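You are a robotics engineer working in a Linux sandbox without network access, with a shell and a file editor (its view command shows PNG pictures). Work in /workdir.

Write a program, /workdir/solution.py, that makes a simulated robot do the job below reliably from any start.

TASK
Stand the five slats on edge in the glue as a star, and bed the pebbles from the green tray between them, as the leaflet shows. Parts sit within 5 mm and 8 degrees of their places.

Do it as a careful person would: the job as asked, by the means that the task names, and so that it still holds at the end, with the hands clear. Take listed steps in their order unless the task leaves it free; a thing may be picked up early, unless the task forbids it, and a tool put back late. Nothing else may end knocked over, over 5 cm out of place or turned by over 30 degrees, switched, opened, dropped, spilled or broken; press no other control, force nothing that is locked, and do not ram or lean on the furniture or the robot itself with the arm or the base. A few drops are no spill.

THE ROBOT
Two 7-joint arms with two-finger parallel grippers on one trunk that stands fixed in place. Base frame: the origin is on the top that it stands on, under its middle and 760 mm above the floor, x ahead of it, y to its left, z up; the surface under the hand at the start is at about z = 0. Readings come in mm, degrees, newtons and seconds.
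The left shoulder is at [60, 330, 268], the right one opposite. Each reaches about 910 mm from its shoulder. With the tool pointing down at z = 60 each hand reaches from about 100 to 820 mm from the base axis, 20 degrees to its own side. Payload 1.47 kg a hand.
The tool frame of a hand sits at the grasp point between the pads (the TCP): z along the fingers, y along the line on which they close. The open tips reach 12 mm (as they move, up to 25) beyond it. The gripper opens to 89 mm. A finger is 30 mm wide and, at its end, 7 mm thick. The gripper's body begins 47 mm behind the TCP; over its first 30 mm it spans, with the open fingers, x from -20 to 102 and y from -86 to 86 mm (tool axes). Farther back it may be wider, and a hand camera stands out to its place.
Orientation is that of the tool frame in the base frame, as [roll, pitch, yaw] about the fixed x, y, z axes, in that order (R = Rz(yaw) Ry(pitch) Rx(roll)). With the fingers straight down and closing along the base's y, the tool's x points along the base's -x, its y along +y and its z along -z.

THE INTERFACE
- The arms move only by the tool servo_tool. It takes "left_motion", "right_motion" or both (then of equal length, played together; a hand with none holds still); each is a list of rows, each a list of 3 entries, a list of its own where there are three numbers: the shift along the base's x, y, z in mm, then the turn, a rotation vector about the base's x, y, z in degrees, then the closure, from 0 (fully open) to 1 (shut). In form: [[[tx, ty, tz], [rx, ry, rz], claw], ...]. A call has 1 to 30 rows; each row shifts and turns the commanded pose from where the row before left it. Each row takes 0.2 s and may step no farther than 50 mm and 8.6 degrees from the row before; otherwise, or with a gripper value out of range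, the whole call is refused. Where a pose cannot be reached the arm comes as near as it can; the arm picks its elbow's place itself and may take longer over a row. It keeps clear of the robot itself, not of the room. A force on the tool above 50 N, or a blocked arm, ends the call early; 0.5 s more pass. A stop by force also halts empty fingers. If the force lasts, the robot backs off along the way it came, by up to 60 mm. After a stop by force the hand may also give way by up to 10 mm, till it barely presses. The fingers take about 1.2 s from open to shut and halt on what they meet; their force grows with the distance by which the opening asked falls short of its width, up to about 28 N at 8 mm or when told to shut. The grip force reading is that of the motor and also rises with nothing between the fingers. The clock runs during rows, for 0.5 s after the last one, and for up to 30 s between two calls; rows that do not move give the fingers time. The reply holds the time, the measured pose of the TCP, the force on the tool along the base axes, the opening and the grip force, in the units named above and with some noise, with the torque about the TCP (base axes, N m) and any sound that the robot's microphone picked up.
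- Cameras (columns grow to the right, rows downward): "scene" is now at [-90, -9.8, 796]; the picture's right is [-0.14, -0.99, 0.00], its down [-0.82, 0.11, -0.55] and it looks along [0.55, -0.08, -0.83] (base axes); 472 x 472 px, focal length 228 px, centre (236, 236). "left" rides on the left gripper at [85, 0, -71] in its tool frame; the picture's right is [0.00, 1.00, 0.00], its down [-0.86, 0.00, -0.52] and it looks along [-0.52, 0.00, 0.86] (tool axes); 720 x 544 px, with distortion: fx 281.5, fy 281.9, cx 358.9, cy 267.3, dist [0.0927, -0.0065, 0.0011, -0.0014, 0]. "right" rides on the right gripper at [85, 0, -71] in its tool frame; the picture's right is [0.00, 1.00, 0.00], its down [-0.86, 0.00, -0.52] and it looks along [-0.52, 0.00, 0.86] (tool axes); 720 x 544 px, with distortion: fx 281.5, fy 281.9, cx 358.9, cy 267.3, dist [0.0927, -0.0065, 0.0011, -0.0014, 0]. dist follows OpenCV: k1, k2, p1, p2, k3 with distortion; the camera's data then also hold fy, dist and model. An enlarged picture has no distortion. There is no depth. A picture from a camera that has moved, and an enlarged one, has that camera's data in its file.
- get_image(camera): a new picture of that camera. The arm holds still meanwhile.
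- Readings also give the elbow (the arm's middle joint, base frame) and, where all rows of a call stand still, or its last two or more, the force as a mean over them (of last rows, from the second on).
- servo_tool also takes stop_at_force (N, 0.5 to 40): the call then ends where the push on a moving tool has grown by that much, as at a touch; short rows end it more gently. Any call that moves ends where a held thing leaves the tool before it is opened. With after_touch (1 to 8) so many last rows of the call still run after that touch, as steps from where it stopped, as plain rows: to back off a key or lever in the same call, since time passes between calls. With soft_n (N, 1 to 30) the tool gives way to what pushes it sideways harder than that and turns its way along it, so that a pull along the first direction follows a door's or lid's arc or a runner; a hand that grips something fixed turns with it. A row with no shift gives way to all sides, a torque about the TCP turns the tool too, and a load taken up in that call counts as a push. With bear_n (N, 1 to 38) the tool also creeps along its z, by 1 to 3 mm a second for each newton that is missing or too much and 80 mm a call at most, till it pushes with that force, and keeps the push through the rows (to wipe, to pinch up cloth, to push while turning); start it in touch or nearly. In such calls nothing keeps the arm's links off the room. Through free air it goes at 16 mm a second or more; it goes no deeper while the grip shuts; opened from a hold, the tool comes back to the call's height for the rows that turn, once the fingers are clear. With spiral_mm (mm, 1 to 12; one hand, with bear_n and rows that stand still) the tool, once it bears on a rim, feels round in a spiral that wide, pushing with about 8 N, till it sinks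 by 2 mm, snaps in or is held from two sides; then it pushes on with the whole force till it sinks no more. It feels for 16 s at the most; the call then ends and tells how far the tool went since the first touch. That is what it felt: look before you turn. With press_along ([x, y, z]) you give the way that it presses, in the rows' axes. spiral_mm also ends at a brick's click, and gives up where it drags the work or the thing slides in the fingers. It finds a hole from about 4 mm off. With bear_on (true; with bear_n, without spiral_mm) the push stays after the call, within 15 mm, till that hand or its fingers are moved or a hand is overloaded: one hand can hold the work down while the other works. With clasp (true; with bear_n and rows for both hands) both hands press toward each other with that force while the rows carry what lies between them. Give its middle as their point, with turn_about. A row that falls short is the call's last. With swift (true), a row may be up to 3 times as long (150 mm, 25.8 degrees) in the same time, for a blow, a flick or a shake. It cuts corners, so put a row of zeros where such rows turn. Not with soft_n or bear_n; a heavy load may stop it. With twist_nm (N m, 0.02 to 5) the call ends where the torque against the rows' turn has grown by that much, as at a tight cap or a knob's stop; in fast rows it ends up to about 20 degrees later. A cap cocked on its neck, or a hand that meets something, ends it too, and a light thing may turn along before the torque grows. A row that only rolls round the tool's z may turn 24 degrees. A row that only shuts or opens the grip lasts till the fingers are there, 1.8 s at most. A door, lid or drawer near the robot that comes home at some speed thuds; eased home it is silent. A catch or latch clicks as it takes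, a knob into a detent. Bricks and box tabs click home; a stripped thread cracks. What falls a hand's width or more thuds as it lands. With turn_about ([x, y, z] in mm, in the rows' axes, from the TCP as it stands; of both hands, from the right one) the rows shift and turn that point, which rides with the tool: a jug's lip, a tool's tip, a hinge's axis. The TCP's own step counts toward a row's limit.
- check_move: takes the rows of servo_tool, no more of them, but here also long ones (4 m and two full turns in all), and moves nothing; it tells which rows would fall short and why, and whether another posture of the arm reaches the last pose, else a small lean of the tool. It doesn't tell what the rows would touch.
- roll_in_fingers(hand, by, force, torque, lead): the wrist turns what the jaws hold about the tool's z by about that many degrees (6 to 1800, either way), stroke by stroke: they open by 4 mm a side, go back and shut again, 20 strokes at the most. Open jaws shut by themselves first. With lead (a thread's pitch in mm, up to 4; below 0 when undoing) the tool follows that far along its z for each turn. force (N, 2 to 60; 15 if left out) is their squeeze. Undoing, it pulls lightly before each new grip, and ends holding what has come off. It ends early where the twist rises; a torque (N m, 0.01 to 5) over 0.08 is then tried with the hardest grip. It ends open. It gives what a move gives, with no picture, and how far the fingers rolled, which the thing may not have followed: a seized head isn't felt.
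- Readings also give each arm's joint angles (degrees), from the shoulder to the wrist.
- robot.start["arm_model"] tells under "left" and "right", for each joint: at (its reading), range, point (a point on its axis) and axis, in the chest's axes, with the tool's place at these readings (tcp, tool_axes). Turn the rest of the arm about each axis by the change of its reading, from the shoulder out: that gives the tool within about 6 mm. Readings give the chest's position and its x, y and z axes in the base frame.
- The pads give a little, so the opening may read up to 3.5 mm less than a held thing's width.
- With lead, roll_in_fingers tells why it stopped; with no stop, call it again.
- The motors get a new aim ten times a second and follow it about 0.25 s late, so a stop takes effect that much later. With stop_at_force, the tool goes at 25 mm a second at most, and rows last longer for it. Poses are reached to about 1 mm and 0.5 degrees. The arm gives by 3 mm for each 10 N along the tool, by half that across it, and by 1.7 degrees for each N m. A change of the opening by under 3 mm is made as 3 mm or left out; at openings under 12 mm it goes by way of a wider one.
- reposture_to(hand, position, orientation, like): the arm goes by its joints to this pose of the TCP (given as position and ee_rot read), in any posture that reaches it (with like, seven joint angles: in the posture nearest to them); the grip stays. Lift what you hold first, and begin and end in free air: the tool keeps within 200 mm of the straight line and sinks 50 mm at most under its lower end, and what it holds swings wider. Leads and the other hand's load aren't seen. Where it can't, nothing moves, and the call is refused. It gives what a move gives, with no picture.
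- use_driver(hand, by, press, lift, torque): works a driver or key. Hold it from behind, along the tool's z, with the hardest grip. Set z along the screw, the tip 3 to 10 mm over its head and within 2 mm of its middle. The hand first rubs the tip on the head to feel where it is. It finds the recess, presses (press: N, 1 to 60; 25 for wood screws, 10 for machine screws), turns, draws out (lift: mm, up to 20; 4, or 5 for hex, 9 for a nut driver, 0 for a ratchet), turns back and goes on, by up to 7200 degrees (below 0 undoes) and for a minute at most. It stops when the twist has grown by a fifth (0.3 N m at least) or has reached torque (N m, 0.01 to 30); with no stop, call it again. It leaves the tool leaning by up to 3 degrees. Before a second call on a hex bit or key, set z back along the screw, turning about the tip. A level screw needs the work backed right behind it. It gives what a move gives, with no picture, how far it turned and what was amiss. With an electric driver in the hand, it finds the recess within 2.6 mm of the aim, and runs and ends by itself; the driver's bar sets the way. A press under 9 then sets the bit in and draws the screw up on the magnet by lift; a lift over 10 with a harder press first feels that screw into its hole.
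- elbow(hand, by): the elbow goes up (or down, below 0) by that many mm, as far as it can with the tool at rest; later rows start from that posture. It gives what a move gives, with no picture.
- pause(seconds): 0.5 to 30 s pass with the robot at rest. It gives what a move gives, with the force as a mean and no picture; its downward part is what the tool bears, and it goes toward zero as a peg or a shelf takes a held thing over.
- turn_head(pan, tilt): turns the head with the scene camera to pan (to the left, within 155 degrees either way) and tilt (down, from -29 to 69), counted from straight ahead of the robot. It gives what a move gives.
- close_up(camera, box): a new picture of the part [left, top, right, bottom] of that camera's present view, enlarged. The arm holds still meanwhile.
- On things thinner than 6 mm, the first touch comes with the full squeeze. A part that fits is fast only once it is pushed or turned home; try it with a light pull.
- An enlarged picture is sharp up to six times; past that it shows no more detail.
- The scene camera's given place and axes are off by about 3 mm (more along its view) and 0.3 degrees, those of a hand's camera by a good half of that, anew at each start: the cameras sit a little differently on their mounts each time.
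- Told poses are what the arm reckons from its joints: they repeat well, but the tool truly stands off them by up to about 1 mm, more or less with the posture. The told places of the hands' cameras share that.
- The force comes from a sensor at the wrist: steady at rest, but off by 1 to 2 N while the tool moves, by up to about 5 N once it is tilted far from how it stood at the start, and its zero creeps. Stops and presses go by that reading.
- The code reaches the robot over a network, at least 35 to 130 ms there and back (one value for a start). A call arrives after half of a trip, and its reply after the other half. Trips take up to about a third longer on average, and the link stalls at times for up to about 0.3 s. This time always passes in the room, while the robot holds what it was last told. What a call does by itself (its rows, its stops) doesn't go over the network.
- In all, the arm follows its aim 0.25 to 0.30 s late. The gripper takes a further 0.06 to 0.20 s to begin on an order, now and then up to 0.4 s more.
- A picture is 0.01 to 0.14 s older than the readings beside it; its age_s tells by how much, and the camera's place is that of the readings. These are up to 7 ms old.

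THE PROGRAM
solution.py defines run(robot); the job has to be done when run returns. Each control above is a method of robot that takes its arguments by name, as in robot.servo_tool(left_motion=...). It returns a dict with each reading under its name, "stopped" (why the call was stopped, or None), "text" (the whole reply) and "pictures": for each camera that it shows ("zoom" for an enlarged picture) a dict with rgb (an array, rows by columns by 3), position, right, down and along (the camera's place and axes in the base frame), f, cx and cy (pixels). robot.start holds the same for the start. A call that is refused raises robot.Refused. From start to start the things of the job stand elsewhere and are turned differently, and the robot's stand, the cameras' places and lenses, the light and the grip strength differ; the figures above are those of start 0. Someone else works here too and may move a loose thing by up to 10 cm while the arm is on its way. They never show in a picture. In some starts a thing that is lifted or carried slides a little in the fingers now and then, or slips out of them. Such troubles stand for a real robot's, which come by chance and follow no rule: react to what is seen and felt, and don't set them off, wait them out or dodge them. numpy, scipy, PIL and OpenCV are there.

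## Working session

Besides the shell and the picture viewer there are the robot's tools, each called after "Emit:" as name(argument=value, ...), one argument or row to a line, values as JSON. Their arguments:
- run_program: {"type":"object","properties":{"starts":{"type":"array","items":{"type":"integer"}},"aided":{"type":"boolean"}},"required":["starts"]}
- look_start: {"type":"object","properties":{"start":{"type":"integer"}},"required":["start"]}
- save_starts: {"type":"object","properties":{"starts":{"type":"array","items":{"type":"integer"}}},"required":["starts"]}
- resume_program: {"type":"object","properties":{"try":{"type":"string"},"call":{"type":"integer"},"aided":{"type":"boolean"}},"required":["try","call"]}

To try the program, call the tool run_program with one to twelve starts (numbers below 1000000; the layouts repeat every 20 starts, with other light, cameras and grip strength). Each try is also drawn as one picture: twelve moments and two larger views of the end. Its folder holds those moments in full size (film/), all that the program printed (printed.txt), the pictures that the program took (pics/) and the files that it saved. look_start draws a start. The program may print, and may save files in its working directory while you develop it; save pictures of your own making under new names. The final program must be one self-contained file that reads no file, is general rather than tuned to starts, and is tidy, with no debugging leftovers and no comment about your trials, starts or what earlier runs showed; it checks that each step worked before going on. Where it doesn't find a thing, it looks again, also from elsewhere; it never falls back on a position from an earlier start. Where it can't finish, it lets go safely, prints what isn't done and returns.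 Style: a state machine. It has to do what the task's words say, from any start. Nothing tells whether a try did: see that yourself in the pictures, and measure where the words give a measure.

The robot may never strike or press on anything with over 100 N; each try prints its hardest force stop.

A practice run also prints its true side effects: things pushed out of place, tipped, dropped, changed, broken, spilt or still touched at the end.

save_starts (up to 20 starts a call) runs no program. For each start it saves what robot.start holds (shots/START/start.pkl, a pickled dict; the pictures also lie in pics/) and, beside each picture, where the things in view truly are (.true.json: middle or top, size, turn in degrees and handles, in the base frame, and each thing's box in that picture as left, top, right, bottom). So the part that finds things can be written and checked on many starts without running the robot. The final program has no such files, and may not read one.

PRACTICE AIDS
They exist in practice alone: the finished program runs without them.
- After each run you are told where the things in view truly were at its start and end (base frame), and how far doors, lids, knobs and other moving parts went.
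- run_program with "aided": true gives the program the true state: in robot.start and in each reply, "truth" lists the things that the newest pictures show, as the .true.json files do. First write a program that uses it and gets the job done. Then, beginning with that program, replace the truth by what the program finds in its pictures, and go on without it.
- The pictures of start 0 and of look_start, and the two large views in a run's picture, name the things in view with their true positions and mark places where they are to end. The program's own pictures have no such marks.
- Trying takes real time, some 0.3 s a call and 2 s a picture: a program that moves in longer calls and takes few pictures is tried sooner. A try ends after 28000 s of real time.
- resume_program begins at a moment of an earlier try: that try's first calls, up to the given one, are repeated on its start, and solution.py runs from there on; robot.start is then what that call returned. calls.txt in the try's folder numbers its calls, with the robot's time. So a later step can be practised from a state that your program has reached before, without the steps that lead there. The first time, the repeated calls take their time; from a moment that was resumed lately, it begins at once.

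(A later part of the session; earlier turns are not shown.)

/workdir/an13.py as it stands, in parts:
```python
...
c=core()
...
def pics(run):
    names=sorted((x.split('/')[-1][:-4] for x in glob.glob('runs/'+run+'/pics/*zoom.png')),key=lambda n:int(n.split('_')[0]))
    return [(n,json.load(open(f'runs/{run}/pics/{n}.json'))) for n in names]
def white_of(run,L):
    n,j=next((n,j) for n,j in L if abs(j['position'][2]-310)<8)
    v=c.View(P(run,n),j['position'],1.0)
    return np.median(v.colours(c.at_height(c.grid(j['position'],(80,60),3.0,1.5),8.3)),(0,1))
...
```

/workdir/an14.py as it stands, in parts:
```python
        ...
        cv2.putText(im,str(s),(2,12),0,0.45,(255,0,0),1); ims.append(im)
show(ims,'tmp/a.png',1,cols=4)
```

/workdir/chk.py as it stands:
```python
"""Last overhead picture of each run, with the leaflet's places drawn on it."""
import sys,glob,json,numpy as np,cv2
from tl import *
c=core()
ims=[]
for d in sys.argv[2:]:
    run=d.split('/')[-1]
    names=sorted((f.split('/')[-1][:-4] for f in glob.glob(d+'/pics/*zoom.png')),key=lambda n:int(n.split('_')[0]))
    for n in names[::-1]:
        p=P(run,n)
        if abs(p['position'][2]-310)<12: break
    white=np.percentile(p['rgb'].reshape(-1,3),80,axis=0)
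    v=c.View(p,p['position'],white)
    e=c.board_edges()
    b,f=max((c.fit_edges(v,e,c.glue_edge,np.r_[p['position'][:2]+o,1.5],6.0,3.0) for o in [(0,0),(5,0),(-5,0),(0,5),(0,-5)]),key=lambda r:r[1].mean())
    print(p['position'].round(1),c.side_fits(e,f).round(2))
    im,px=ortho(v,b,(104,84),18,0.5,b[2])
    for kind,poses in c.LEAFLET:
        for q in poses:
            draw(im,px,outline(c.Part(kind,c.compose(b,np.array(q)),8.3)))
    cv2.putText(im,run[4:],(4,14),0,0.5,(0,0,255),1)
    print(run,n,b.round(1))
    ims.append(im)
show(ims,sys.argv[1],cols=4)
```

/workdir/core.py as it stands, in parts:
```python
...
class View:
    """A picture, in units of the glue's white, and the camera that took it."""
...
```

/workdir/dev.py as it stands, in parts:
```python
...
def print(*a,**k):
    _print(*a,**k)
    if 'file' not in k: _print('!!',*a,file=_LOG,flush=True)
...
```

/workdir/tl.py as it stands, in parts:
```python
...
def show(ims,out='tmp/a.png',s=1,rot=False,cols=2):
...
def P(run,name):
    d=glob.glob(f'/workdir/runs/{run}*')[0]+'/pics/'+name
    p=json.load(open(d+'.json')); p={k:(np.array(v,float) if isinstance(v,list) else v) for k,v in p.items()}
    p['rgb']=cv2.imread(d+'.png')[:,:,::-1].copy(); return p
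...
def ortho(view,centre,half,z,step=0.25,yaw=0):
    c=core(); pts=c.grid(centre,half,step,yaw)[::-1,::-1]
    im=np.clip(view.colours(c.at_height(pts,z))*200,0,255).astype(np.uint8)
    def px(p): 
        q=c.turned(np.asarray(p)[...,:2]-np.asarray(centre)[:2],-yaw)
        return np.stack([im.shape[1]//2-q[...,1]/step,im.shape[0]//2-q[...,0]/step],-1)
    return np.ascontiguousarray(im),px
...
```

Emit:
run_program(
  starts=[400,401,402,403,404,405,406,407,408,409,410,411],
)

```text
start 400: the program ran to its end; ended at 1822 s after 923 calls; force stops 0; side effects: none; picture: runs/050_start400/film.png
truly, at the start (base frame, mm): painted slat middle [364.0, 277.0, 19.0], turned -97.0 degrees; painted slat middle [360.0, 237.0, 19.0], turned -97.0 degrees; painted slat middle [355.0, 197.0, 19.0], turned -97.0 degrees; painted slat middle [339.0, 176.0, 19.0], turned 82.0 degrees; painted slat middle [346.0, 118.0, 19.0], turned -97.0 degrees; oval pebble middle [504.0, -254.0, 13.0], turned -5.0 degrees; oval pebble middle [450.0, -403.0, 13.0], turned 4.0 degrees; oval pebble middle [509.0, -402.0, 12.0], turned -11.0 degrees; oval pebble middle [395.0, -302.0, 12.0], turned -10.0 degrees; oval pebble middle [509.0, -349.0, 12.0], turned -10.0 degrees; oval pebble middle [396.0, -201.0, 12.0], turned 4.0 degrees; oval pebble middle [508.0, -202.0, 12.0], turned -23.0 degrees; oval pebble middle [393.0, -253.0, 12.0], turned -20.0 degrees; oval pebble middle [396.0, -403.0, 12.0], turned -15.0 degrees; oval pebble middle [449.0, -303.0, 12.0], turned 12.0 degrees; oval pebble middle [448.0, -253.0, 12.0], turned 16.0 degrees
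truly, at the end (base frame, mm): painted slat middle [310.0, -81.0, 19.0], turned 130.0 degrees; painted slat middle [414.0, -79.0, 19.0], turned -126.0 degrees; painted slat middle [306.0, -5.0, 19.0], turned -126.0 degrees; painted slat middle [410.0, -2.0, 19.0], turned -51.0 degrees; painted slat middle [361.0, -40.0, 19.0], turned -173.0 degrees; oval pebble middle [403.0, -43.0, 17.0], turned 0.0 degrees; oval pebble middle [316.0, -45.0, 17.0], turned 3.0 degrees; oval pebble middle [284.0, -64.0, 17.0], turned -109.0 degrees; oval pebble middle [284.0, -24.0, 17.0], turned -69.0 degrees; oval pebble middle [437.0, -60.0, 17.0], turned -70.0 degrees; oval pebble middle [340.0, -85.0, 16.0], turned -104.0 degrees; oval pebble middle [382.0, -85.0, 16.0], turned -74.0 degrees; oval pebble middle [315.0, -106.0, 16.0], turned -144.0 degrees; oval pebble middle [404.0, 18.0, 16.0], turned -145.0 degrees; oval pebble middle [406.0, -102.0, 16.0], turned -34.0 degrees; speckled round pebble middle [313.0, -443.0, 10.0], turned -109.0 degrees
truly, parts that move: blower dial turns from 0 (shut) to 100 (open) degrees: 0 at the start, 0 to 0 on the way, 0 at the end
PICK: the fingers closed to 0.0 mm on a width of 20.7 mm
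PICK: the fingers closed to 0.0 mm on a width of 20.7 mm
PLAN: there is no room to set the black part down
CARRY: the right arm did not get there: stopped in row 8 (right hand): the held thing left the tool; the commanded pose is now the measured one
FIND: the right arm did not get there: out of reach
The star is complete.

start 401: the program ran to its end; ended at 1352 s after 726 calls; force stops 0; side effects: none; picture: runs/050_start401/film.png
truly, at the start (base frame, mm): painted slat middle [376.0, 253.0, 19.0], turned -90.0 degrees; painted slat middle [376.0, 213.0, 19.0], turned -90.0 degrees; painted slat middle [376.0, 173.0, 19.0], turned -90.0 degrees; painted slat middle [376.0, 133.0, 19.0], turned -90.0 degrees; painted slat middle [377.0, 93.0, 19.0], turned -90.0 degrees; oval pebble middle [504.0, -254.0, 13.0], turned -5.0 degrees; oval pebble middle [450.0, -403.0, 13.0], turned 4.0 degrees; oval pebble middle [509.0, -402.0, 12.0], turned -11.0 degrees; oval pebble middle [395.0, -302.0, 12.0], turned -10.0 degrees; oval pebble middle [509.0, -350.0, 12.0], turned -10.0 degrees; oval pebble middle [396.0, -201.0, 12.0], turned 4.0 degrees; oval pebble middle [507.0, -202.0, 12.0], turned -23.0 degrees; oval pebble middle [393.0, -253.0, 12.0], turned -20.0 degrees; oval pebble middle [396.0, -403.0, 12.0], turned -15.0 degrees; oval pebble middle [449.0, -303.0, 12.0], turned 12.0 degrees; oval pebble middle [448.0, -253.0, 12.0], turned 16.0 degrees
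truly, at the end (base frame, mm): painted slat middle [307.0, -86.0, 19.0], turned -50.0 degrees; painted slat middle [411.0, -82.0, 19.0], turned -127.0 degrees; painted slat middle [305.0, -8.0, 19.0], turned -126.0 degrees; painted slat middle [410.0, -5.0, 19.0], turned -51.0 degrees; painted slat middle [358.0, -45.0, 19.0], turned 2.0 degrees; oval pebble middle [403.0, -45.0, 17.0], turned 1.0 degrees; oval pebble middle [316.0, -48.0, 17.0], turned 1.0 degrees; oval pebble middle [283.0, -26.0, 17.0], turned -69.0 degrees; oval pebble middle [284.0, -66.0, 17.0], turned -108.0 degrees; oval pebble middle [435.0, -23.0, 17.0], turned -108.0 degrees; oval pebble middle [337.0, -88.0, 16.0], turned -103.0 degrees; oval pebble middle [381.0, -87.0, 16.0], turned -73.0 degrees; oval pebble middle [380.0, 0.0, 16.0], turned -103.0 degrees; oval pebble middle [314.0, -109.0, 16.0], turned -144.0 degrees; oval pebble middle [403.0, 16.0, 16.0], turned -139.0 degrees; oval pebble middle [406.0, -106.0, 16.0], turned -34.0 degrees
PICK: the left arm was stopped as it rose: stopped in row 4 (left hand): the held thing left the tool; the commanded pose is now the measured one
CARRY: the left arm did not get there: stopped in row 9 (left hand): the held thing left the tool; the commanded pose is now the measured one
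PICK: the tan part has shifted in the fingers
PICK: the tan part has shifted in the fingers
The star is complete.

start 402: the program ran to its end; ended at 1228 s after 654 calls; force stops 0; side effects: none; picture: runs/050_start402/film.png
truly, at the start (base frame, mm): painted slat middle [308.0, 251.0, 19.0], turned -58.0 degrees; painted slat middle [329.0, 217.0, 19.0], turned -58.0 degrees; painted slat middle [350.0, 183.0, 19.0], turned -58.0 degrees; painted slat middle [371.0, 149.0, 19.0], turned -58.0 degrees; painted slat middle [392.0, 115.0, 19.0], turned -58.0 degrees; oval pebble middle [504.0, -254.0, 13.0], turned -5.0 degrees; oval pebble middle [450.0, -403.0, 13.0], turned 4.0 degrees; oval pebble middle [509.0, -402.0, 12.0], turned -11.0 degrees; oval pebble middle [395.0, -302.0, 12.0], turned -10.0 degrees; oval pebble middle [509.0, -350.0, 12.0], turned -10.0 degrees; oval pebble middle [396.0, -201.0, 12.0], turned 4.0 degrees; oval pebble middle [507.0, -202.0, 12.0], turned -23.0 degrees; oval pebble middle [393.0, -253.0, 12.0], turned -20.0 degrees; oval pebble middle [396.0, -403.0, 12.0], turned -15.0 degrees; oval pebble middle [449.0, -303.0, 12.0], turned 12.0 degrees; oval pebble middle [448.0, -253.0, 12.0], turned 16.0 degrees
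truly, at the end (base frame, mm): painted slat middle [305.0, -85.0, 19.0], turned -51.0 degrees; painted slat middle [411.0, -82.0, 19.0], turned -126.0 degrees; painted slat middle [409.0, -5.0, 19.0], turned -50.0 degrees; painted slat middle [357.0, -45.0, 19.0], turned 2.0 degrees; painted slat middle [304.0, -8.0, 19.0], turned -126.0 degrees; oval pebble middle [315.0, -47.0, 17.0], turned 2.0 degrees; oval pebble middle [283.0, -66.0, 17.0], turned -109.0 degrees; oval pebble middle [282.0, -27.0, 17.0], turned -70.0 degrees; oval pebble middle [433.0, -22.0, 17.0], turned -108.0 degrees; oval pebble middle [337.0, -89.0, 16.0], turned -105.0 degrees; oval pebble middle [381.0, -87.0, 16.0], turned -74.0 degrees; oval pebble middle [314.0, -107.0, 16.0], turned -144.0 degrees; oval pebble middle [402.0, 18.0, 16.0], turned -142.0 degrees; oval pebble middle [406.0, -104.0, 16.0], turned -34.0 degrees; speckled round pebble middle [313.0, -443.0, 10.0], turned -109.0 degrees; large speckled angular pebble middle [312.0, -470.0, 9.0], turned 99.0 degrees
The star is complete.

start 403: the program ran to its end; ended at 1204 s after 638 calls; force stops 0; side effects: none; picture: runs/050_start403/film.png
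truly, at the start (base frame, mm): painted slat middle [336.0, 251.0, 19.0], turned -64.0 degrees; painted slat middle [353.0, 215.0, 19.0], turned -64.0 degrees; painted slat middle [370.0, 179.0, 19.0], turned -64.0 degrees; painted slat middle [388.0, 143.0, 19.0], turned -64.0 degrees; painted slat middle [405.0, 107.0, 19.0], turned -64.0 degrees; oval pebble middle [504.0, -254.0, 13.0], turned -5.0 degrees; oval pebble middle [450.0, -403.0, 13.0], turned 4.0 degrees; oval pebble middle [509.0, -402.0, 12.0], turned -11.0 degrees; oval pebble middle [395.0, -302.0, 12.0], turned -10.0 degrees; oval pebble middle [509.0, -350.0, 12.0], turned -10.0 degrees; oval pebble middle [396.0, -201.0, 12.0], turned 4.0 degrees; oval pebble middle [507.0, -202.0, 12.0], turned -23.0 degrees; oval pebble middle [393.0, -253.0, 12.0], turned -20.0 degrees; oval pebble middle [396.0, -403.0, 12.0], turned -15.0 degrees; oval pebble middle [449.0, -303.0, 12.0], turned 12.0 degrees; oval pebble middle [448.0, -253.0, 12.0], turned 16.0 degrees
truly, at the end (base frame, mm): painted slat middle [307.0, -85.0, 19.0], turned -50.0 degrees; painted slat middle [412.0, -82.0, 19.0], turned -126.0 degrees; painted slat middle [304.0, -9.0, 19.0], turned -126.0 degrees; painted slat middle [358.0, -43.0, 19.0], turned 2.0 degrees; painted slat middle [408.0, -5.0, 19.0], turned -50.0 degrees; oval pebble middle [315.0, -50.0, 17.0], turned 2.0 degrees; oval pebble middle [284.0, -66.0, 17.0], turned -109.0 degrees; oval pebble middle [282.0, -27.0, 17.0], turned -69.0 degrees; oval pebble middle [433.0, -21.0, 17.0], turned -108.0 degrees; oval pebble middle [341.0, -89.0, 16.0], turned -103.0 degrees; oval pebble middle [383.0, -86.0, 16.0], turned -73.0 degrees; oval pebble middle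 [380.0, 1.0, 16.0], turned -103.0 degrees; oval pebble middle [315.0, -109.0, 16.0], turned -144.0 degrees; oval pebble middle [403.0, 18.0, 16.0], turned -142.0 degrees; oval pebble middle [406.0, -102.0, 16.0], turned -33.0 degrees; speckled round pebble middle [313.0, -443.0, 10.0], turned -109.0 degrees
The star is complete.

start 404: the program ran to its end; ended at 1216 s after 646 calls; force stops 0; side effects: none; picture: runs/050_start404/film.png
truly, at the start (base frame, mm): painted slat middle [312.0, 267.0, 19.0], turned -83.0 degrees; painted slat middle [317.0, 227.0, 19.0], turned -83.0 degrees; painted slat middle [322.0, 187.0, 19.0], turned -83.0 degrees; painted slat middle [326.0, 147.0, 19.0], turned -83.0 degrees; painted slat middle [331.0, 108.0, 19.0], turned -83.0 degrees; oval pebble middle [504.0, -254.0, 13.0], turned -5.0 degrees; oval pebble middle [450.0, -403.0, 13.0], turned 4.0 degrees; oval pebble middle [509.0, -402.0, 12.0], turned -11.0 degrees; oval pebble middle [395.0, -302.0, 12.0], turned -10.0 degrees; oval pebble middle [509.0, -350.0, 12.0], turned -10.0 degrees; oval pebble middle [396.0, -201.0, 12.0], turned 4.0 degrees; oval pebble middle [507.0, -202.0, 12.0], turned -23.0 degrees; oval pebble middle [393.0, -253.0, 12.0], turned -20.0 degrees; oval pebble middle [396.0, -403.0, 12.0], turned -15.0 degrees; oval pebble middle [449.0, -303.0, 12.0], turned 12.0 degrees; oval pebble middle [448.0, -253.0, 12.0], turned 16.0 degrees
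truly, at the end (base frame, mm): painted slat middle [307.0, -86.0, 19.0], turned -50.0 degrees; painted slat middle [412.0, -83.0, 19.0], turned -126.0 degrees; painted slat middle [305.0, -8.0, 19.0], turned -126.0 degrees; painted slat middle [410.0, -5.0, 19.0], turned -51.0 degrees; painted slat middle [358.0, -45.0, 19.0], turned 2.0 degrees; oval pebble middle [316.0, -47.0, 17.0], turned 1.0 degrees; oval pebble middle [403.0, -45.0, 17.0], turned 1.0 degrees; oval pebble middle [437.0, -63.0, 17.0], turned -69.0 degrees; oval pebble middle [284.0, -27.0, 17.0], turned -68.0 degrees; oval pebble middle [282.0, -68.0, 17.0], turned -107.0 degrees; oval pebble middle [436.0, -24.0, 17.0], turned -108.0 degrees; oval pebble middle [381.0, -87.0, 16.0], turned -74.0 degrees; oval pebble middle [338.0, -91.0, 16.0], turned -103.0 degrees; oval pebble middle [314.0, -109.0, 16.0], turned -144.0 degrees; oval pebble middle [403.0, 16.0, 16.0], turned -139.0 degrees; oval pebble middle [405.0, -105.0, 16.0], turned -34.0 degrees
truly, parts that move: blower dial turns from 0 (shut) to 100 (open) degrees: 0 at the start, 0 to 0 on the way, 0 at the end
CARRY: the red part has shifted in the fingers
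The star is complete.

start 405: the program ran to its end; ended at 1351 s after 715 calls; force stops 0; side effects: none; picture: runs/050_start405/film.png
truly, at the start (base frame, mm): painted slat middle [389.0, 255.0, 19.0], turned -92.0 degrees; painted slat middle [388.0, 215.0, 19.0], turned -92.0 degrees; painted slat middle [387.0, 175.0, 19.0], turned -92.0 degrees; painted slat middle [385.0, 135.0, 19.0], turned -92.0 degrees; painted slat middle [384.0, 95.0, 19.0], turned -92.0 degrees; oval pebble middle [504.0, -254.0, 13.0], turned -5.0 degrees; oval pebble middle [450.0, -403.0, 13.0], turned 4.0 degrees; oval pebble middle [509.0, -402.0, 12.0], turned -11.0 degrees; oval pebble middle [395.0, -302.0, 12.0], turned -10.0 degrees; oval pebble middle [509.0, -350.0, 12.0], turned -10.0 degrees; oval pebble middle [396.0, -201.0, 12.0], turned 4.0 degrees; oval pebble middle [507.0, -202.0, 12.0], turned -23.0 degrees; oval pebble middle [393.0, -253.0, 12.0], turned -20.0 degrees; oval pebble middle [396.0, -403.0, 12.0], turned -15.0 degrees; oval pebble middle [464.0, -316.0, 12.0], turned -119.0 degrees; oval pebble middle [448.0, -253.0, 12.0], turned 16.0 degrees
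truly, at the end (base frame, mm): painted slat middle [308.0, -86.0, 19.0], turned -50.0 degrees; painted slat middle [412.0, -83.0, 19.0], turned -126.0 degrees; painted slat middle [305.0, -8.0, 19.0], turned -126.0 degrees; painted slat middle [410.0, -6.0, 19.0], turned -50.0 degrees; painted slat middle [358.0, -45.0, 19.0], turned 3.0 degrees; oval pebble middle [316.0, -48.0, 17.0], turned 1.0 degrees; oval pebble middle [433.0, -23.0, 17.0], turned -109.0 degrees; oval pebble middle [284.0, -66.0, 17.0], turned -109.0 degrees; oval pebble middle [284.0, -27.0, 17.0], turned -68.0 degrees; oval pebble middle [338.0, -89.0, 16.0], turned -104.0 degrees; oval pebble middle [381.0, -1.0, 16.0], turned -103.0 degrees; oval pebble middle [380.0, -89.0, 16.0], turned -71.0 degrees; oval pebble middle [315.0, -111.0, 16.0], turned -144.0 degrees; oval pebble middle [403.0, 18.0, 16.0], turned -142.0 degrees; oval pebble middle [405.0, -107.0, 16.0], turned -34.0 degrees; speckled round pebble middle [313.0, -443.0, 10.0], turned -109.0 degrees
truly, parts that move: blower dial turns from 0 (shut) to 100 (open) degrees: 0 at the start, 0 to 0 on the way, 0 at the end
CARRY: the tan part has shifted in the fingers
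CARRY: the tan part has shifted in the fingers
PICK: the tan part has shifted in the fingers
PICK: the tan part has shifted in the fingers
The star is complete.

start 406: the program ran to its end; ended at 1177 s after 646 calls; force stops 0; side effects: none; picture: runs/050_start406/film.png
truly, at the start (base frame, mm): painted slat middle [319.0, 367.0, 19.0], turned -82.0 degrees; painted slat middle [325.0, 327.0, 19.0], turned -82.0 degrees; painted slat middle [331.0, 287.0, 19.0], turned -82.0 degrees; painted slat middle [337.0, 248.0, 19.0], turned -82.0 degrees; painted slat middle [342.0, 208.0, 19.0], turned -82.0 degrees; oval pebble middle [504.0, -154.0, 13.0], turned -5.0 degrees; oval pebble middle [450.0, -303.0, 13.0], turned 4.0 degrees; oval pebble middle [509.0, -302.0, 12.0], turned -11.0 degrees; oval pebble middle [395.0, -202.0, 12.0], turned -10.0 degrees; oval pebble middle [495.0, -253.0, 12.0], turned 163.0 degrees; oval pebble middle [396.0, -101.0, 12.0], turned 4.0 degrees; oval pebble middle [507.0, -102.0, 12.0], turned -23.0 degrees; oval pebble middle [393.0, -153.0, 12.0], turned -20.0 degrees; oval pebble middle [396.0, -303.0, 12.0], turned -15.0 degrees; oval pebble middle [449.0, -203.0, 12.0], turned 12.0 degrees; oval pebble middle [448.0, -153.0, 12.0], turned 16.0 degrees
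truly, at the end (base frame, mm): painted slat middle [309.0, 14.0, 19.0], turned -50.0 degrees; painted slat middle [413.0, 18.0, 19.0], turned -127.0 degrees; painted slat middle [306.0, 92.0, 19.0], turned -127.0 degrees; painted slat middle [410.0, 93.0, 19.0], turned -51.0 degrees; painted slat middle [360.0, 54.0, 19.0], turned 1.0 degrees; oval pebble middle [436.0, 76.0, 17.0], turned -109.0 degrees; oval pebble middle [285.0, 73.0, 17.0], turned -68.0 degrees; oval pebble middle [382.0, 13.0, 16.0], turned -74.0 degrees; oval pebble middle [379.0, 101.0, 16.0], turned -105.0 degrees; oval pebble middle [403.0, 116.0, 16.0], turned -142.0 degrees; oval pebble middle [406.0, -5.0, 16.0], turned -34.0 degrees; speckled round pebble middle [319.0, -491.0, 9.0], turned 159.0 degrees; small angular pebble middle [321.0, -475.0, 7.0], turned -178.0 degrees; small round pebble middle [316.0, -467.0, 6.0], turned -152.0 degrees; veined angular pebble middle [292.0, -481.0, 10.0], turned 53.0 degrees; large angular pebble middle [303.0, -415.0, 9.0], turned 79.0 degrees
PICK: a finger met something beside the black part
The star is complete.

start 407: the program ran to its end; ended at 1211 s after 623 calls; force stops 0; side effects: none; picture: runs/050_start407/film.png
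truly, at the start (base frame, mm): painted slat middle [345.0, 219.0, 19.0], turned -74.0 degrees; painted slat middle [356.0, 181.0, 19.0], turned -74.0 degrees; painted slat middle [367.0, 142.0, 19.0], turned -74.0 degrees; painted slat middle [379.0, 104.0, 19.0], turned -74.0 degrees; painted slat middle [390.0, 65.0, 19.0], turned -74.0 degrees; oval pebble middle [504.0, -304.0, 13.0], turned -5.0 degrees; oval pebble middle [450.0, -453.0, 13.0], turned 4.0 degrees; oval pebble middle [509.0, -452.0, 12.0], turned -11.0 degrees; oval pebble middle [395.0, -352.0, 12.0], turned -10.0 degrees; oval pebble middle [509.0, -400.0, 12.0], turned -10.0 degrees; oval pebble middle [396.0, -251.0, 12.0], turned 4.0 degrees; oval pebble middle [507.0, -252.0, 12.0], turned -23.0 degrees; oval pebble middle [393.0, -303.0, 12.0], turned -20.0 degrees; oval pebble middle [396.0, -453.0, 12.0], turned -15.0 degrees; oval pebble middle [449.0, -353.0, 12.0], turned 12.0 degrees; oval pebble middle [448.0, -303.0, 12.0], turned 16.0 degrees
truly, at the end (base frame, mm): painted slat middle [307.0, -135.0, 19.0], turned -50.0 degrees; painted slat middle [412.0, -132.0, 19.0], turned -126.0 degrees; painted slat middle [305.0, -57.0, 19.0], turned -126.0 degrees; painted slat middle [410.0, -53.0, 19.0], turned -50.0 degrees; painted slat middle [358.0, -95.0, 19.0], turned 2.0 degrees; oval pebble middle [316.0, -98.0, 17.0], turned 1.0 degrees; oval pebble middle [283.0, -116.0, 17.0], turned -106.0 degrees; oval pebble middle [283.0, -76.0, 17.0], turned -69.0 degrees; oval pebble middle [434.0, -72.0, 17.0], turned -108.0 degrees; oval pebble middle [336.0, -52.0, 16.0], turned -75.0 degrees; oval pebble middle [381.0, -137.0, 16.0], turned -74.0 degrees; oval pebble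 middle [338.0, -138.0, 16.0], turned -103.0 degrees; oval pebble middle [315.0, -158.0, 16.0], turned -144.0 degrees; oval pebble middle [403.0, -30.0, 16.0], turned -144.0 degrees; oval pebble middle [406.0, -154.0, 16.0], turned -33.0 degrees; speckled chipped pebble middle [305.0, -459.0, 10.0], turned -149.0 degrees
The star is complete.

start 408: the program ran to its end; ended at 1224 s after 653 calls; force stops 0; side effects: none; picture: runs/050_start408/film.png
truly, at the start (base frame, mm): painted slat middle [337.0, 202.0, 19.0], turned -108.0 degrees; painted slat middle [325.0, 164.0, 19.0], turned -108.0 degrees; painted slat middle [312.0, 126.0, 19.0], turned -108.0 degrees; painted slat middle [300.0, 88.0, 19.0], turned -108.0 degrees; painted slat middle [288.0, 50.0, 19.0], turned -108.0 degrees; oval pebble middle [504.0, -304.0, 13.0], turned -5.0 degrees; oval pebble middle [450.0, -453.0, 13.0], turned 4.0 degrees; oval pebble middle [509.0, -452.0, 12.0], turned -11.0 degrees; oval pebble middle [395.0, -352.0, 12.0], turned -10.0 degrees; oval pebble middle [509.0, -399.0, 12.0], turned -10.0 degrees; oval pebble middle [396.0, -251.0, 12.0], turned 4.0 degrees; oval pebble middle [508.0, -252.0, 12.0], turned -23.0 degrees; oval pebble middle [393.0, -303.0, 12.0], turned -20.0 degrees; oval pebble middle [396.0, -453.0, 12.0], turned -15.0 degrees; oval pebble middle [450.0, -367.0, 12.0], turned -160.0 degrees; oval pebble middle [448.0, -303.0, 12.0], turned 16.0 degrees
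truly, at the end (base frame, mm): painted slat middle [307.0, -134.0, 19.0], turned 130.0 degrees; painted slat middle [412.0, -132.0, 19.0], turned -126.0 degrees; painted slat middle [306.0, -57.0, 19.0], turned -127.0 degrees; painted slat middle [409.0, -54.0, 19.0], turned 130.0 degrees; painted slat middle [358.0, -95.0, 19.0], turned -179.0 degrees; oval pebble middle [316.0, -97.0, 17.0], turned 2.0 degrees; oval pebble middle [403.0, -92.0, 17.0], turned 2.0 degrees; oval pebble middle [283.0, -116.0, 17.0], turned -108.0 degrees; oval pebble middle [282.0, -76.0, 17.0], turned -69.0 degrees; oval pebble middle [433.0, -72.0, 17.0], turned -108.0 degrees; oval pebble middle [380.0, -50.0, 16.0], turned -106.0 degrees; oval pebble middle [381.0, -137.0, 16.0], turned -70.0 degrees; oval pebble middle [340.0, -140.0, 16.0], turned -103.0 degrees; oval pebble middle [337.0, -52.0, 16.0], turned -71.0 degrees; oval pebble middle [313.0, -158.0, 16.0], turned -144.0 degrees; oval pebble middle [403.0, -32.0, 16.0], turned -143.0 degrees
truly, parts that move: blower dial turns from 0 (shut) to 100 (open) degrees: 0 at the start, 0 to 0 on the way, 0 at the end
PICK: the tan part has shifted in the fingers
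The star is complete.

start 409: the program ran to its end; ended at 1323 s after 713 calls; force stops 0; side effects: none; picture: runs/050_start409/film.png
truly, at the start (base frame, mm): painted slat middle [334.0, 210.0, 19.0], turned -83.0 degrees; painted slat middle [339.0, 171.0, 19.0], turned -83.0 degrees; painted slat middle [344.0, 131.0, 19.0], turned -83.0 degrees; painted slat middle [349.0, 91.0, 19.0], turned -83.0 degrees; painted slat middle [354.0, 51.0, 19.0], turned -83.0 degrees; oval pebble middle [502.0, -294.0, 13.0], turned -5.0 degrees; oval pebble middle [449.0, -444.0, 13.0], turned 5.0 degrees; oval pebble middle [508.0, -443.0, 12.0], turned -10.0 degrees; oval pebble middle [394.0, -343.0, 12.0], turned -10.0 degrees; oval pebble middle [508.0, -390.0, 12.0], turned -10.0 degrees; oval pebble middle [394.0, -242.0, 12.0], turned 5.0 degrees; oval pebble middle [506.0, -242.0, 12.0], turned -23.0 degrees; oval pebble middle [392.0, -294.0, 12.0], turned -20.0 degrees; oval pebble middle [396.0, -444.0, 12.0], turned -14.0 degrees; oval pebble middle [447.0, -343.0, 12.0], turned 12.0 degrees; oval pebble middle [447.0, -294.0, 12.0], turned 17.0 degrees
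truly, at the end (base frame, mm): painted slat middle [306.0, -134.0, 19.0], turned -51.0 degrees; painted slat middle [410.0, -132.0, 19.0], turned -127.0 degrees; painted slat middle [305.0, -57.0, 19.0], turned -128.0 degrees; painted slat middle [409.0, -56.0, 19.0], turned -51.0 degrees; painted slat middle [357.0, -94.0, 19.0], turned 1.0 degrees; oval pebble middle [313.0, -98.0, 17.0], turned 0.0 degrees; oval pebble middle [400.0, -95.0, 17.0], turned 0.0 degrees; oval pebble middle [282.0, -115.0, 17.0], turned -109.0 degrees; oval pebble middle [283.0, -75.0, 17.0], turned -69.0 degrees; oval pebble middle [436.0, -112.0, 17.0], turned -69.0 degrees; oval pebble middle [433.0, -74.0, 17.0], turned -109.0 degrees; oval pebble middle [336.0, -51.0, 16.0], turned -75.0 degrees; oval pebble middle [379.0, -139.0, 16.0], turned -75.0 degrees; oval pebble middle [380.0, -50.0, 16.0], turned -104.0 degrees; oval pebble middle [336.0, -140.0, 16.0], turned -104.0 degrees; oval pebble middle [310.0, -35.0, 16.0], turned -34.0 degrees
PICK: the tan part has shifted in the fingers
The star is complete.

start 410: the program ran to its end; ended at 1334 s after 704 calls; force stops 0; side effects: none; picture: runs/050_start410/film.png
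truly, at the start (base frame, mm): painted slat middle [356.0, 261.0, 19.0], turned -81.0 degrees; painted slat middle [362.0, 222.0, 19.0], turned -81.0 degrees; painted slat middle [369.0, 183.0, 19.0], turned -81.0 degrees; painted slat middle [375.0, 143.0, 19.0], turned -81.0 degrees; painted slat middle [382.0, 104.0, 19.0], turned -81.0 degrees; oval pebble middle [504.0, -254.0, 13.0], turned -5.0 degrees; oval pebble middle [450.0, -403.0, 13.0], turned 4.0 degrees; oval pebble middle [509.0, -402.0, 12.0], turned -11.0 degrees; oval pebble middle [395.0, -302.0, 12.0], turned -10.0 degrees; oval pebble middle [509.0, -350.0, 12.0], turned -10.0 degrees; oval pebble middle [396.0, -201.0, 12.0], turned 4.0 degrees; oval pebble middle [507.0, -202.0, 12.0], turned -23.0 degrees; oval pebble middle [393.0, -253.0, 12.0], turned -20.0 degrees; oval pebble middle [396.0, -403.0, 12.0], turned -15.0 degrees; oval pebble middle [449.0, -303.0, 12.0], turned 12.0 degrees; oval pebble middle [448.0, -253.0, 12.0], turned 16.0 degrees
truly, at the end (base frame, mm): painted slat middle [307.0, -85.0, 19.0], turned -51.0 degrees; painted slat middle [411.0, -80.0, 19.0], turned -126.0 degrees; painted slat middle [305.0, -8.0, 19.0], turned -126.0 degrees; painted slat middle [409.0, -4.0, 19.0], turned -50.0 degrees; painted slat middle [357.0, -44.0, 19.0], turned 2.0 degrees; oval pebble middle [316.0, -48.0, 17.0], turned 2.0 degrees; oval pebble middle [283.0, -27.0, 17.0], turned -69.0 degrees; oval pebble middle [282.0, -64.0, 17.0], turned -108.0 degrees; oval pebble middle [436.0, -23.0, 17.0], turned -108.0 degrees; oval pebble middle [341.0, -89.0, 16.0], turned -102.0 degrees; oval pebble middle [381.0, -87.0, 16.0], turned -74.0 degrees; oval pebble middle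 [314.0, -108.0, 16.0], turned -143.0 degrees; oval pebble middle [403.0, 17.0, 16.0], turned -142.0 degrees; oval pebble middle [406.0, -103.0, 16.0], turned -33.0 degrees; speckled round pebble middle [313.0, -443.0, 10.0], turned -109.0 degrees; large speckled angular pebble middle [312.0, -470.0, 9.0], turned 99.0 degrees
truly, parts that move: blower dial turns from 0 (shut) to 100 (open) degrees: 0 at the start, 0 to 0 on the way, 0 at the end
PICK: the tan part has shifted in the fingers
PICK: the tan part has shifted in the fingers
The star is complete.

start 411: the program ran to its end; ended at 1178 s after 628 calls; force stops 0; side effects: none; picture: runs/050_start411/film.png
truly, at the start (base frame, mm): painted slat middle [399.0, 299.0, 19.0], turned -95.0 degrees; painted slat middle [396.0, 259.0, 19.0], turned -95.0 degrees; painted slat middle [392.0, 219.0, 19.0], turned -95.0 degrees; painted slat middle [388.0, 179.0, 19.0], turned -95.0 degrees; painted slat middle [385.0, 139.0, 19.0], turned -95.0 degrees; oval pebble middle [504.0, -204.0, 13.0], turned -5.0 degrees; oval pebble middle [450.0, -353.0, 13.0], turned 4.0 degrees; oval pebble middle [509.0, -352.0, 12.0], turned -11.0 degrees; oval pebble middle [395.0, -252.0, 12.0], turned -10.0 degrees; oval pebble middle [509.0, -299.0, 12.0], turned -10.0 degrees; oval pebble middle [396.0, -151.0, 12.0], turned 4.0 degrees; oval pebble middle [508.0, -152.0, 12.0], turned -23.0 degrees; oval pebble middle [393.0, -203.0, 12.0], turned -20.0 degrees; oval pebble middle [396.0, -353.0, 12.0], turned -15.0 degrees; oval pebble middle [449.0, -253.0, 12.0], turned 12.0 degrees; oval pebble middle [448.0, -203.0, 12.0], turned 16.0 degrees
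truly, at the end (base frame, mm): painted slat middle [307.0, -34.0, 19.0], turned 130.0 degrees; painted slat middle [412.0, -32.0, 19.0], turned -127.0 degrees; painted slat middle [306.0, 42.0, 19.0], turned -126.0 degrees; painted slat middle [410.0, 46.0, 19.0], turned 130.0 degrees; painted slat middle [357.0, 5.0, 19.0], turned -177.0 degrees; oval pebble middle [402.0, 5.0, 17.0], turned 1.0 degrees; oval pebble middle [316.0, 2.0, 17.0], turned 2.0 degrees; oval pebble middle [284.0, -17.0, 17.0], turned -109.0 degrees; oval pebble middle [283.0, 24.0, 17.0], turned -68.0 degrees; oval pebble middle [433.0, 27.0, 17.0], turned -108.0 degrees; oval pebble middle [338.0, 48.0, 16.0], turned -73.0 degrees; oval pebble middle [380.0, 50.0, 16.0], turned -103.0 degrees; oval pebble middle [314.0, -57.0, 16.0], turned -143.0 degrees; oval pebble middle [402.0, 67.0, 16.0], turned -143.0 degrees; round pebble middle [316.0, -444.0, 9.0], turned 4.0 degrees; large angular pebble middle [303.0, -465.0, 9.0], turned 79.0 degrees
The star is complete.
```

```bash
cd /workdir; cat > tmp/truth050.txt <<'E'
400 s310,-81,130 s414,-79,-126 s306,-5,-126 s410,-2,-51 s361,-40,-173 403,-43,0 316,-45,3 284,-64,-109 284,-24,-69 437,-60,-70 340,-85,-104 382,-85,-74 315,-106,-144 404,18,-145 406,-102,-34
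401 s307,-86,-50 s411,-82,-127 s305,-8,-126 s410,-5,-51 s358,-45,2 403,-45,1 316,-48,1 283,-26,-69 284,-66,-108 435,-23,-108 337,-88,-103 381,-87,-73 380,0,-103 314,-109,-144 403,16,-139 406,-106,-34
402 s305,-85,-51 s411,-82,-126 s409,-5,-50 s357,-45,2 s304,-8,-126 315,-47,2 283,-66,-109 282,-27,-70 433,-22,-108 337,-89,-105 381,-87,-74 314,-107,-144 402,18,-142 406,-104,-34
403 s307,-85,-50 s412,-82,-126 s304,-9,-126 s358,-43,2 s408,-5,-50 315,-50,2 284,-66,-109 282,-27,-69 433,-21,-108 341,-89,-103 383,-86,-73 380,1,-103 315,-109,-144 403,18,-142 406,-102,-33
404 s307,-86,-50 s412,-83,-126 s305,-8,-126 s410,-5,-51 s358,-45,2 316,-47,1 403,-45,1 437,-63,-69 284,-27,-68 282,-68,-107 436,-24,-108 381,-87,-74 338,-91,-103 314,-109,-144 403,16,-139 405,-105,-34
405 s308,-86,-50 s412,-83,-126 s305,-8,-126 s410,-6,-50 s358,-45,3 316,-48,1 433,-23,-109 284,-66,-109 284,-27,-68 338,-89,-104 381,-1,-103 380,-89,-71 315,-111,-144 403,18,-142 405,-107,-34
406 s309,14,-50 s413,18,-127 s306,92,-127 s410,93,-51 s360,54,1 436,76,-109 285,73,-68 382,13,-74 379,101,-105 403,116,-142 406,-5,-34
407 s307,-135,-50 s412,-132,-126 s305,-57,-126 s410,-53,-50 s358,-95,2 316,-98,1 283,-116,-106 283,-76,-69 434,-72,-108 336,-52,-75 381,-137,-74 338,-138,-103 315,-158,-144 403,-30,-144 406,-154,-33
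408 s307,-134,130 s412,-132,-126 s306,-57,-127 s409,-54,130 s358,-95,-179 316,-97,2 403,-92,2 283,-116,-108 282,-76,-69 433,-72,-108 380,-50,-106 381,-137,-70 340,-140,-103 337,-52,-71 313,-158,-144 403,-32,-143
409 s306,-134,-51 s410,-132,-127 s305,-57,-128 s409,-56,-51 s357,-94,1 313,-98,0 400,-95,0 282,-115,-109 283,-75,-69 436,-112,-69 433,-74,-109 336,-51,-75 379,-139,-75 380,-50,-104 336,-140,-104 310,-35,-34
410 s307,-85,-51 s411,-80,-126 s305,-8,-126 s409,-4,-50 s357,-44,2 316,-48,2 283,-27,-69 282,-64,-108 436,-23,-108 341,-89,-102 381,-87,-74 314,-108,-143 403,17,-142 406,-103,-33
411 s307,-34,130 s412,-32,-127 s306,42,-126 s410,46,130 s357,5,-177 402,5,1 316,2,2 284,-17,-109 283,24,-68 433,27,-108 338,48,-73 380,50,-103 314,-57,-143 402,67,-143
E
python chk2.py tmp/truth050.txt 050; python chk.py tmp/x.png runs/050_start* >/dev/null; head -3 runs/050_start400/calls.txt; ls runs/050_start400/pics | wc -l
```

```text
400 truth: n 15 max mm 3.1 (slat) max deg 5.6 (slat) board [359.8 -42.4   1.4] | picture, all 19 vs board edges: max mm 3.4 (slat) yaw 1.6
401 truth: n 16 max mm 3.3 (slat) max deg 5.8 (grey) board [358.8 -45.2   1.2] | picture, all 19 vs board edges: max mm 2.8 (black) yaw 1.4
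402 truth: n 14 max mm 3.9 (slat) max deg 2.3 (grey) board [357.7 -44.8   1.7] | picture, all 19 vs board edges: max mm 3.5 (slat) yaw 1.6
403 truth: n 15 max mm 3.6 (black) max deg 1.6 (grey) board [358.6 -44.6   2.4] | picture, all 19 vs board edges: max mm 3.7 (slat) yaw 2.3
404 truth: n 16 max mm 3.2 (slat) max deg 5.6 (grey) board [358.9 -45.7   1.4] | picture, all 19 vs board edges: max mm 3.5 (black) yaw 1.1
405 truth: n 15 max mm 3.5 (grey) max deg 3.2 (black) board [358.8 -45.7   1.3] | picture, all 19 vs board edges: max mm 2.9 (grey) yaw 1.6
406 truth: n 11 max mm 3.2 (black) max deg 2.5 (grey) board [359.9  54.7   1.5] | picture, all 19 vs board edges: max mm 3.1 (slat) yaw 1.8
407 truth: n 15 max mm 3.5 (slat) max deg 2.2 (tan) board [358.5 -94.4   1.8] | picture, all 19 vs board edges: max mm 3.6 (tan) yaw 1.6
408 truth: n 16 max mm 2.7 (slat) max deg 3.9 (black) board [358.7 -94.4   1.6] | picture, all 19 vs board edges: max mm 2.5 (slat) yaw 2.2
409 truth: n 16 max mm 3.3 (black) max deg 1.2 (grey) board [357.6 -94.8   0.8] | picture, all 19 vs board edges: max mm 3.6 (tan) yaw 0.8
410 truth: n 14 max mm 3.2 (tan) max deg 2.3 (grey) board [358.5 -44.6   1.7] | picture, all 19 vs board edges: max mm 3.5 (slat) yaw 1.8
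411 truth: n 14 max mm 2.9 (slat) max deg 1.6 (slat) board [358.7   5.2   1.4] | picture, all 19 vs board edges: max mm 3.1 (tan) yaw 1.7
1 5.7 s servo_tool
2 6.8 s elbow
3 12.5 s servo_tool
428
```

View /workdir/tmp/x.png

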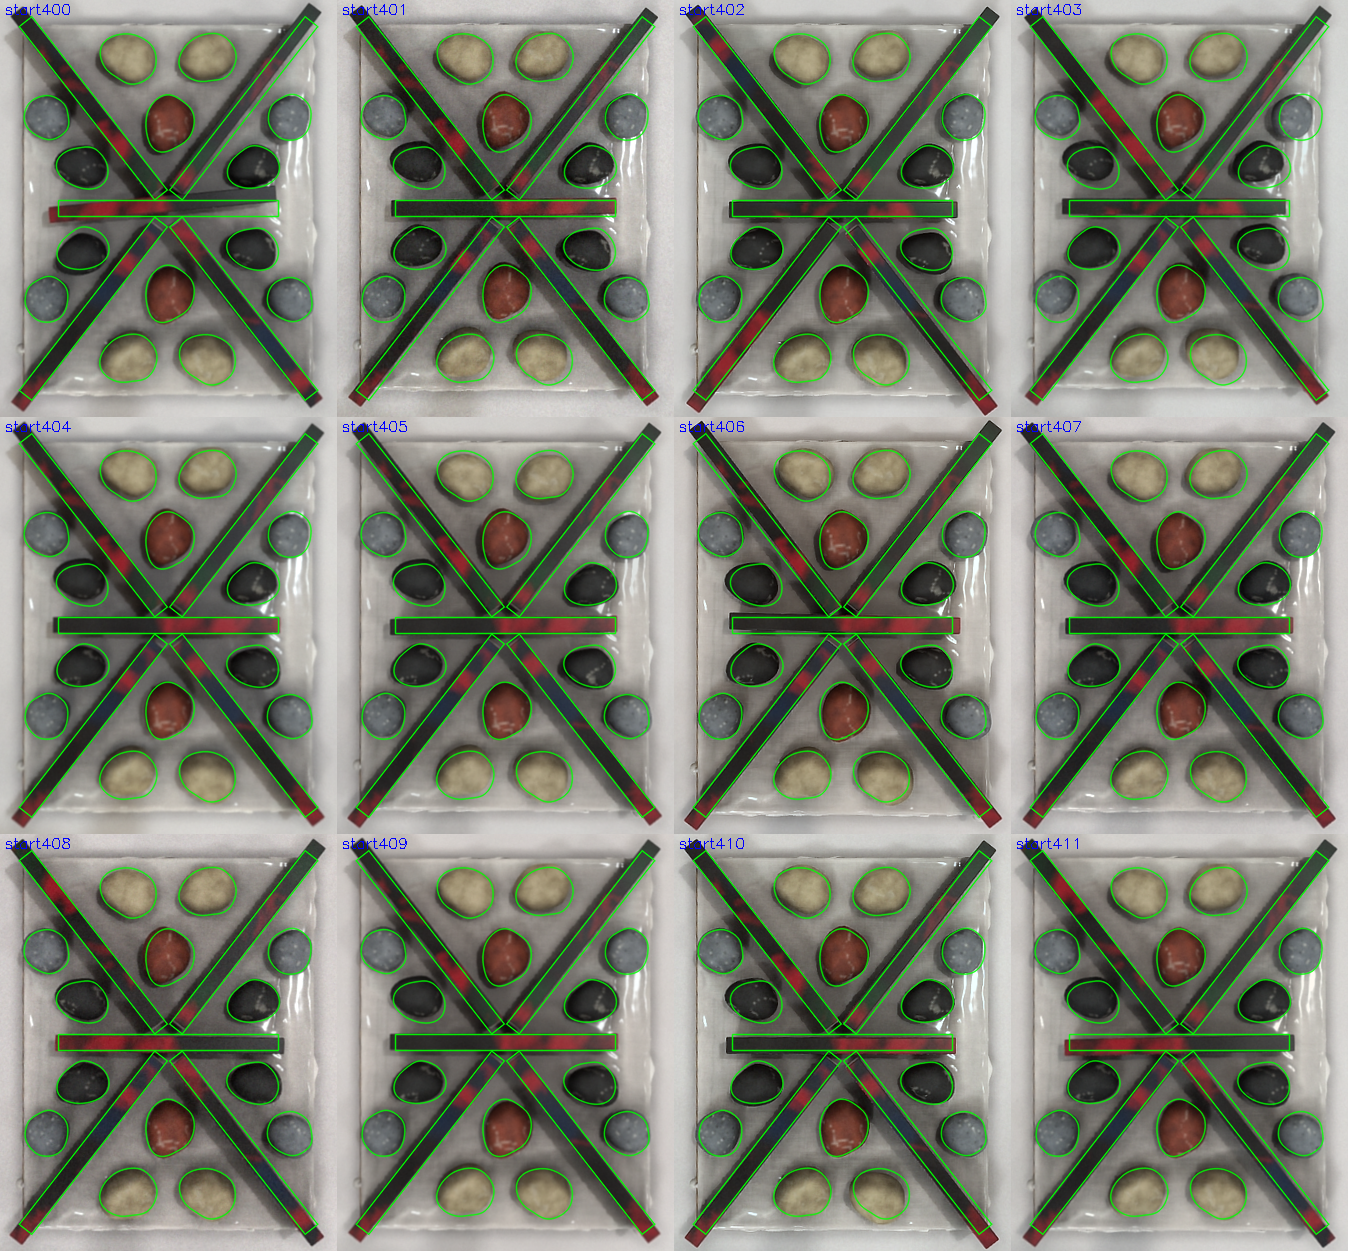

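```bash
cd /workdir; cat > an20.py <<'E'
from an13 import *
run=sys.argv[1]; a,b=int(sys.argv[2]),int(sys.argv[3])
L=pics(run); w=white_of(run,L); ims=[]
for n,j in L:
    if abs(j['position'][2]-310)<8 and a<=int(n.split('_')[0])<=b:
        im,_=ortho(c.View(P(run,n),j['position'],w),j['position'][:2],(100,85),12,0.8)
        cv2.putText(im,n[:-5],(2,14),0,0.5,(0,0,255),2); ims.append(im)
show(ims,'tmp/a.png',1,cols=7); print(len(ims))
E
python an20.py 050_start400 380 1000
```

```text
33
```

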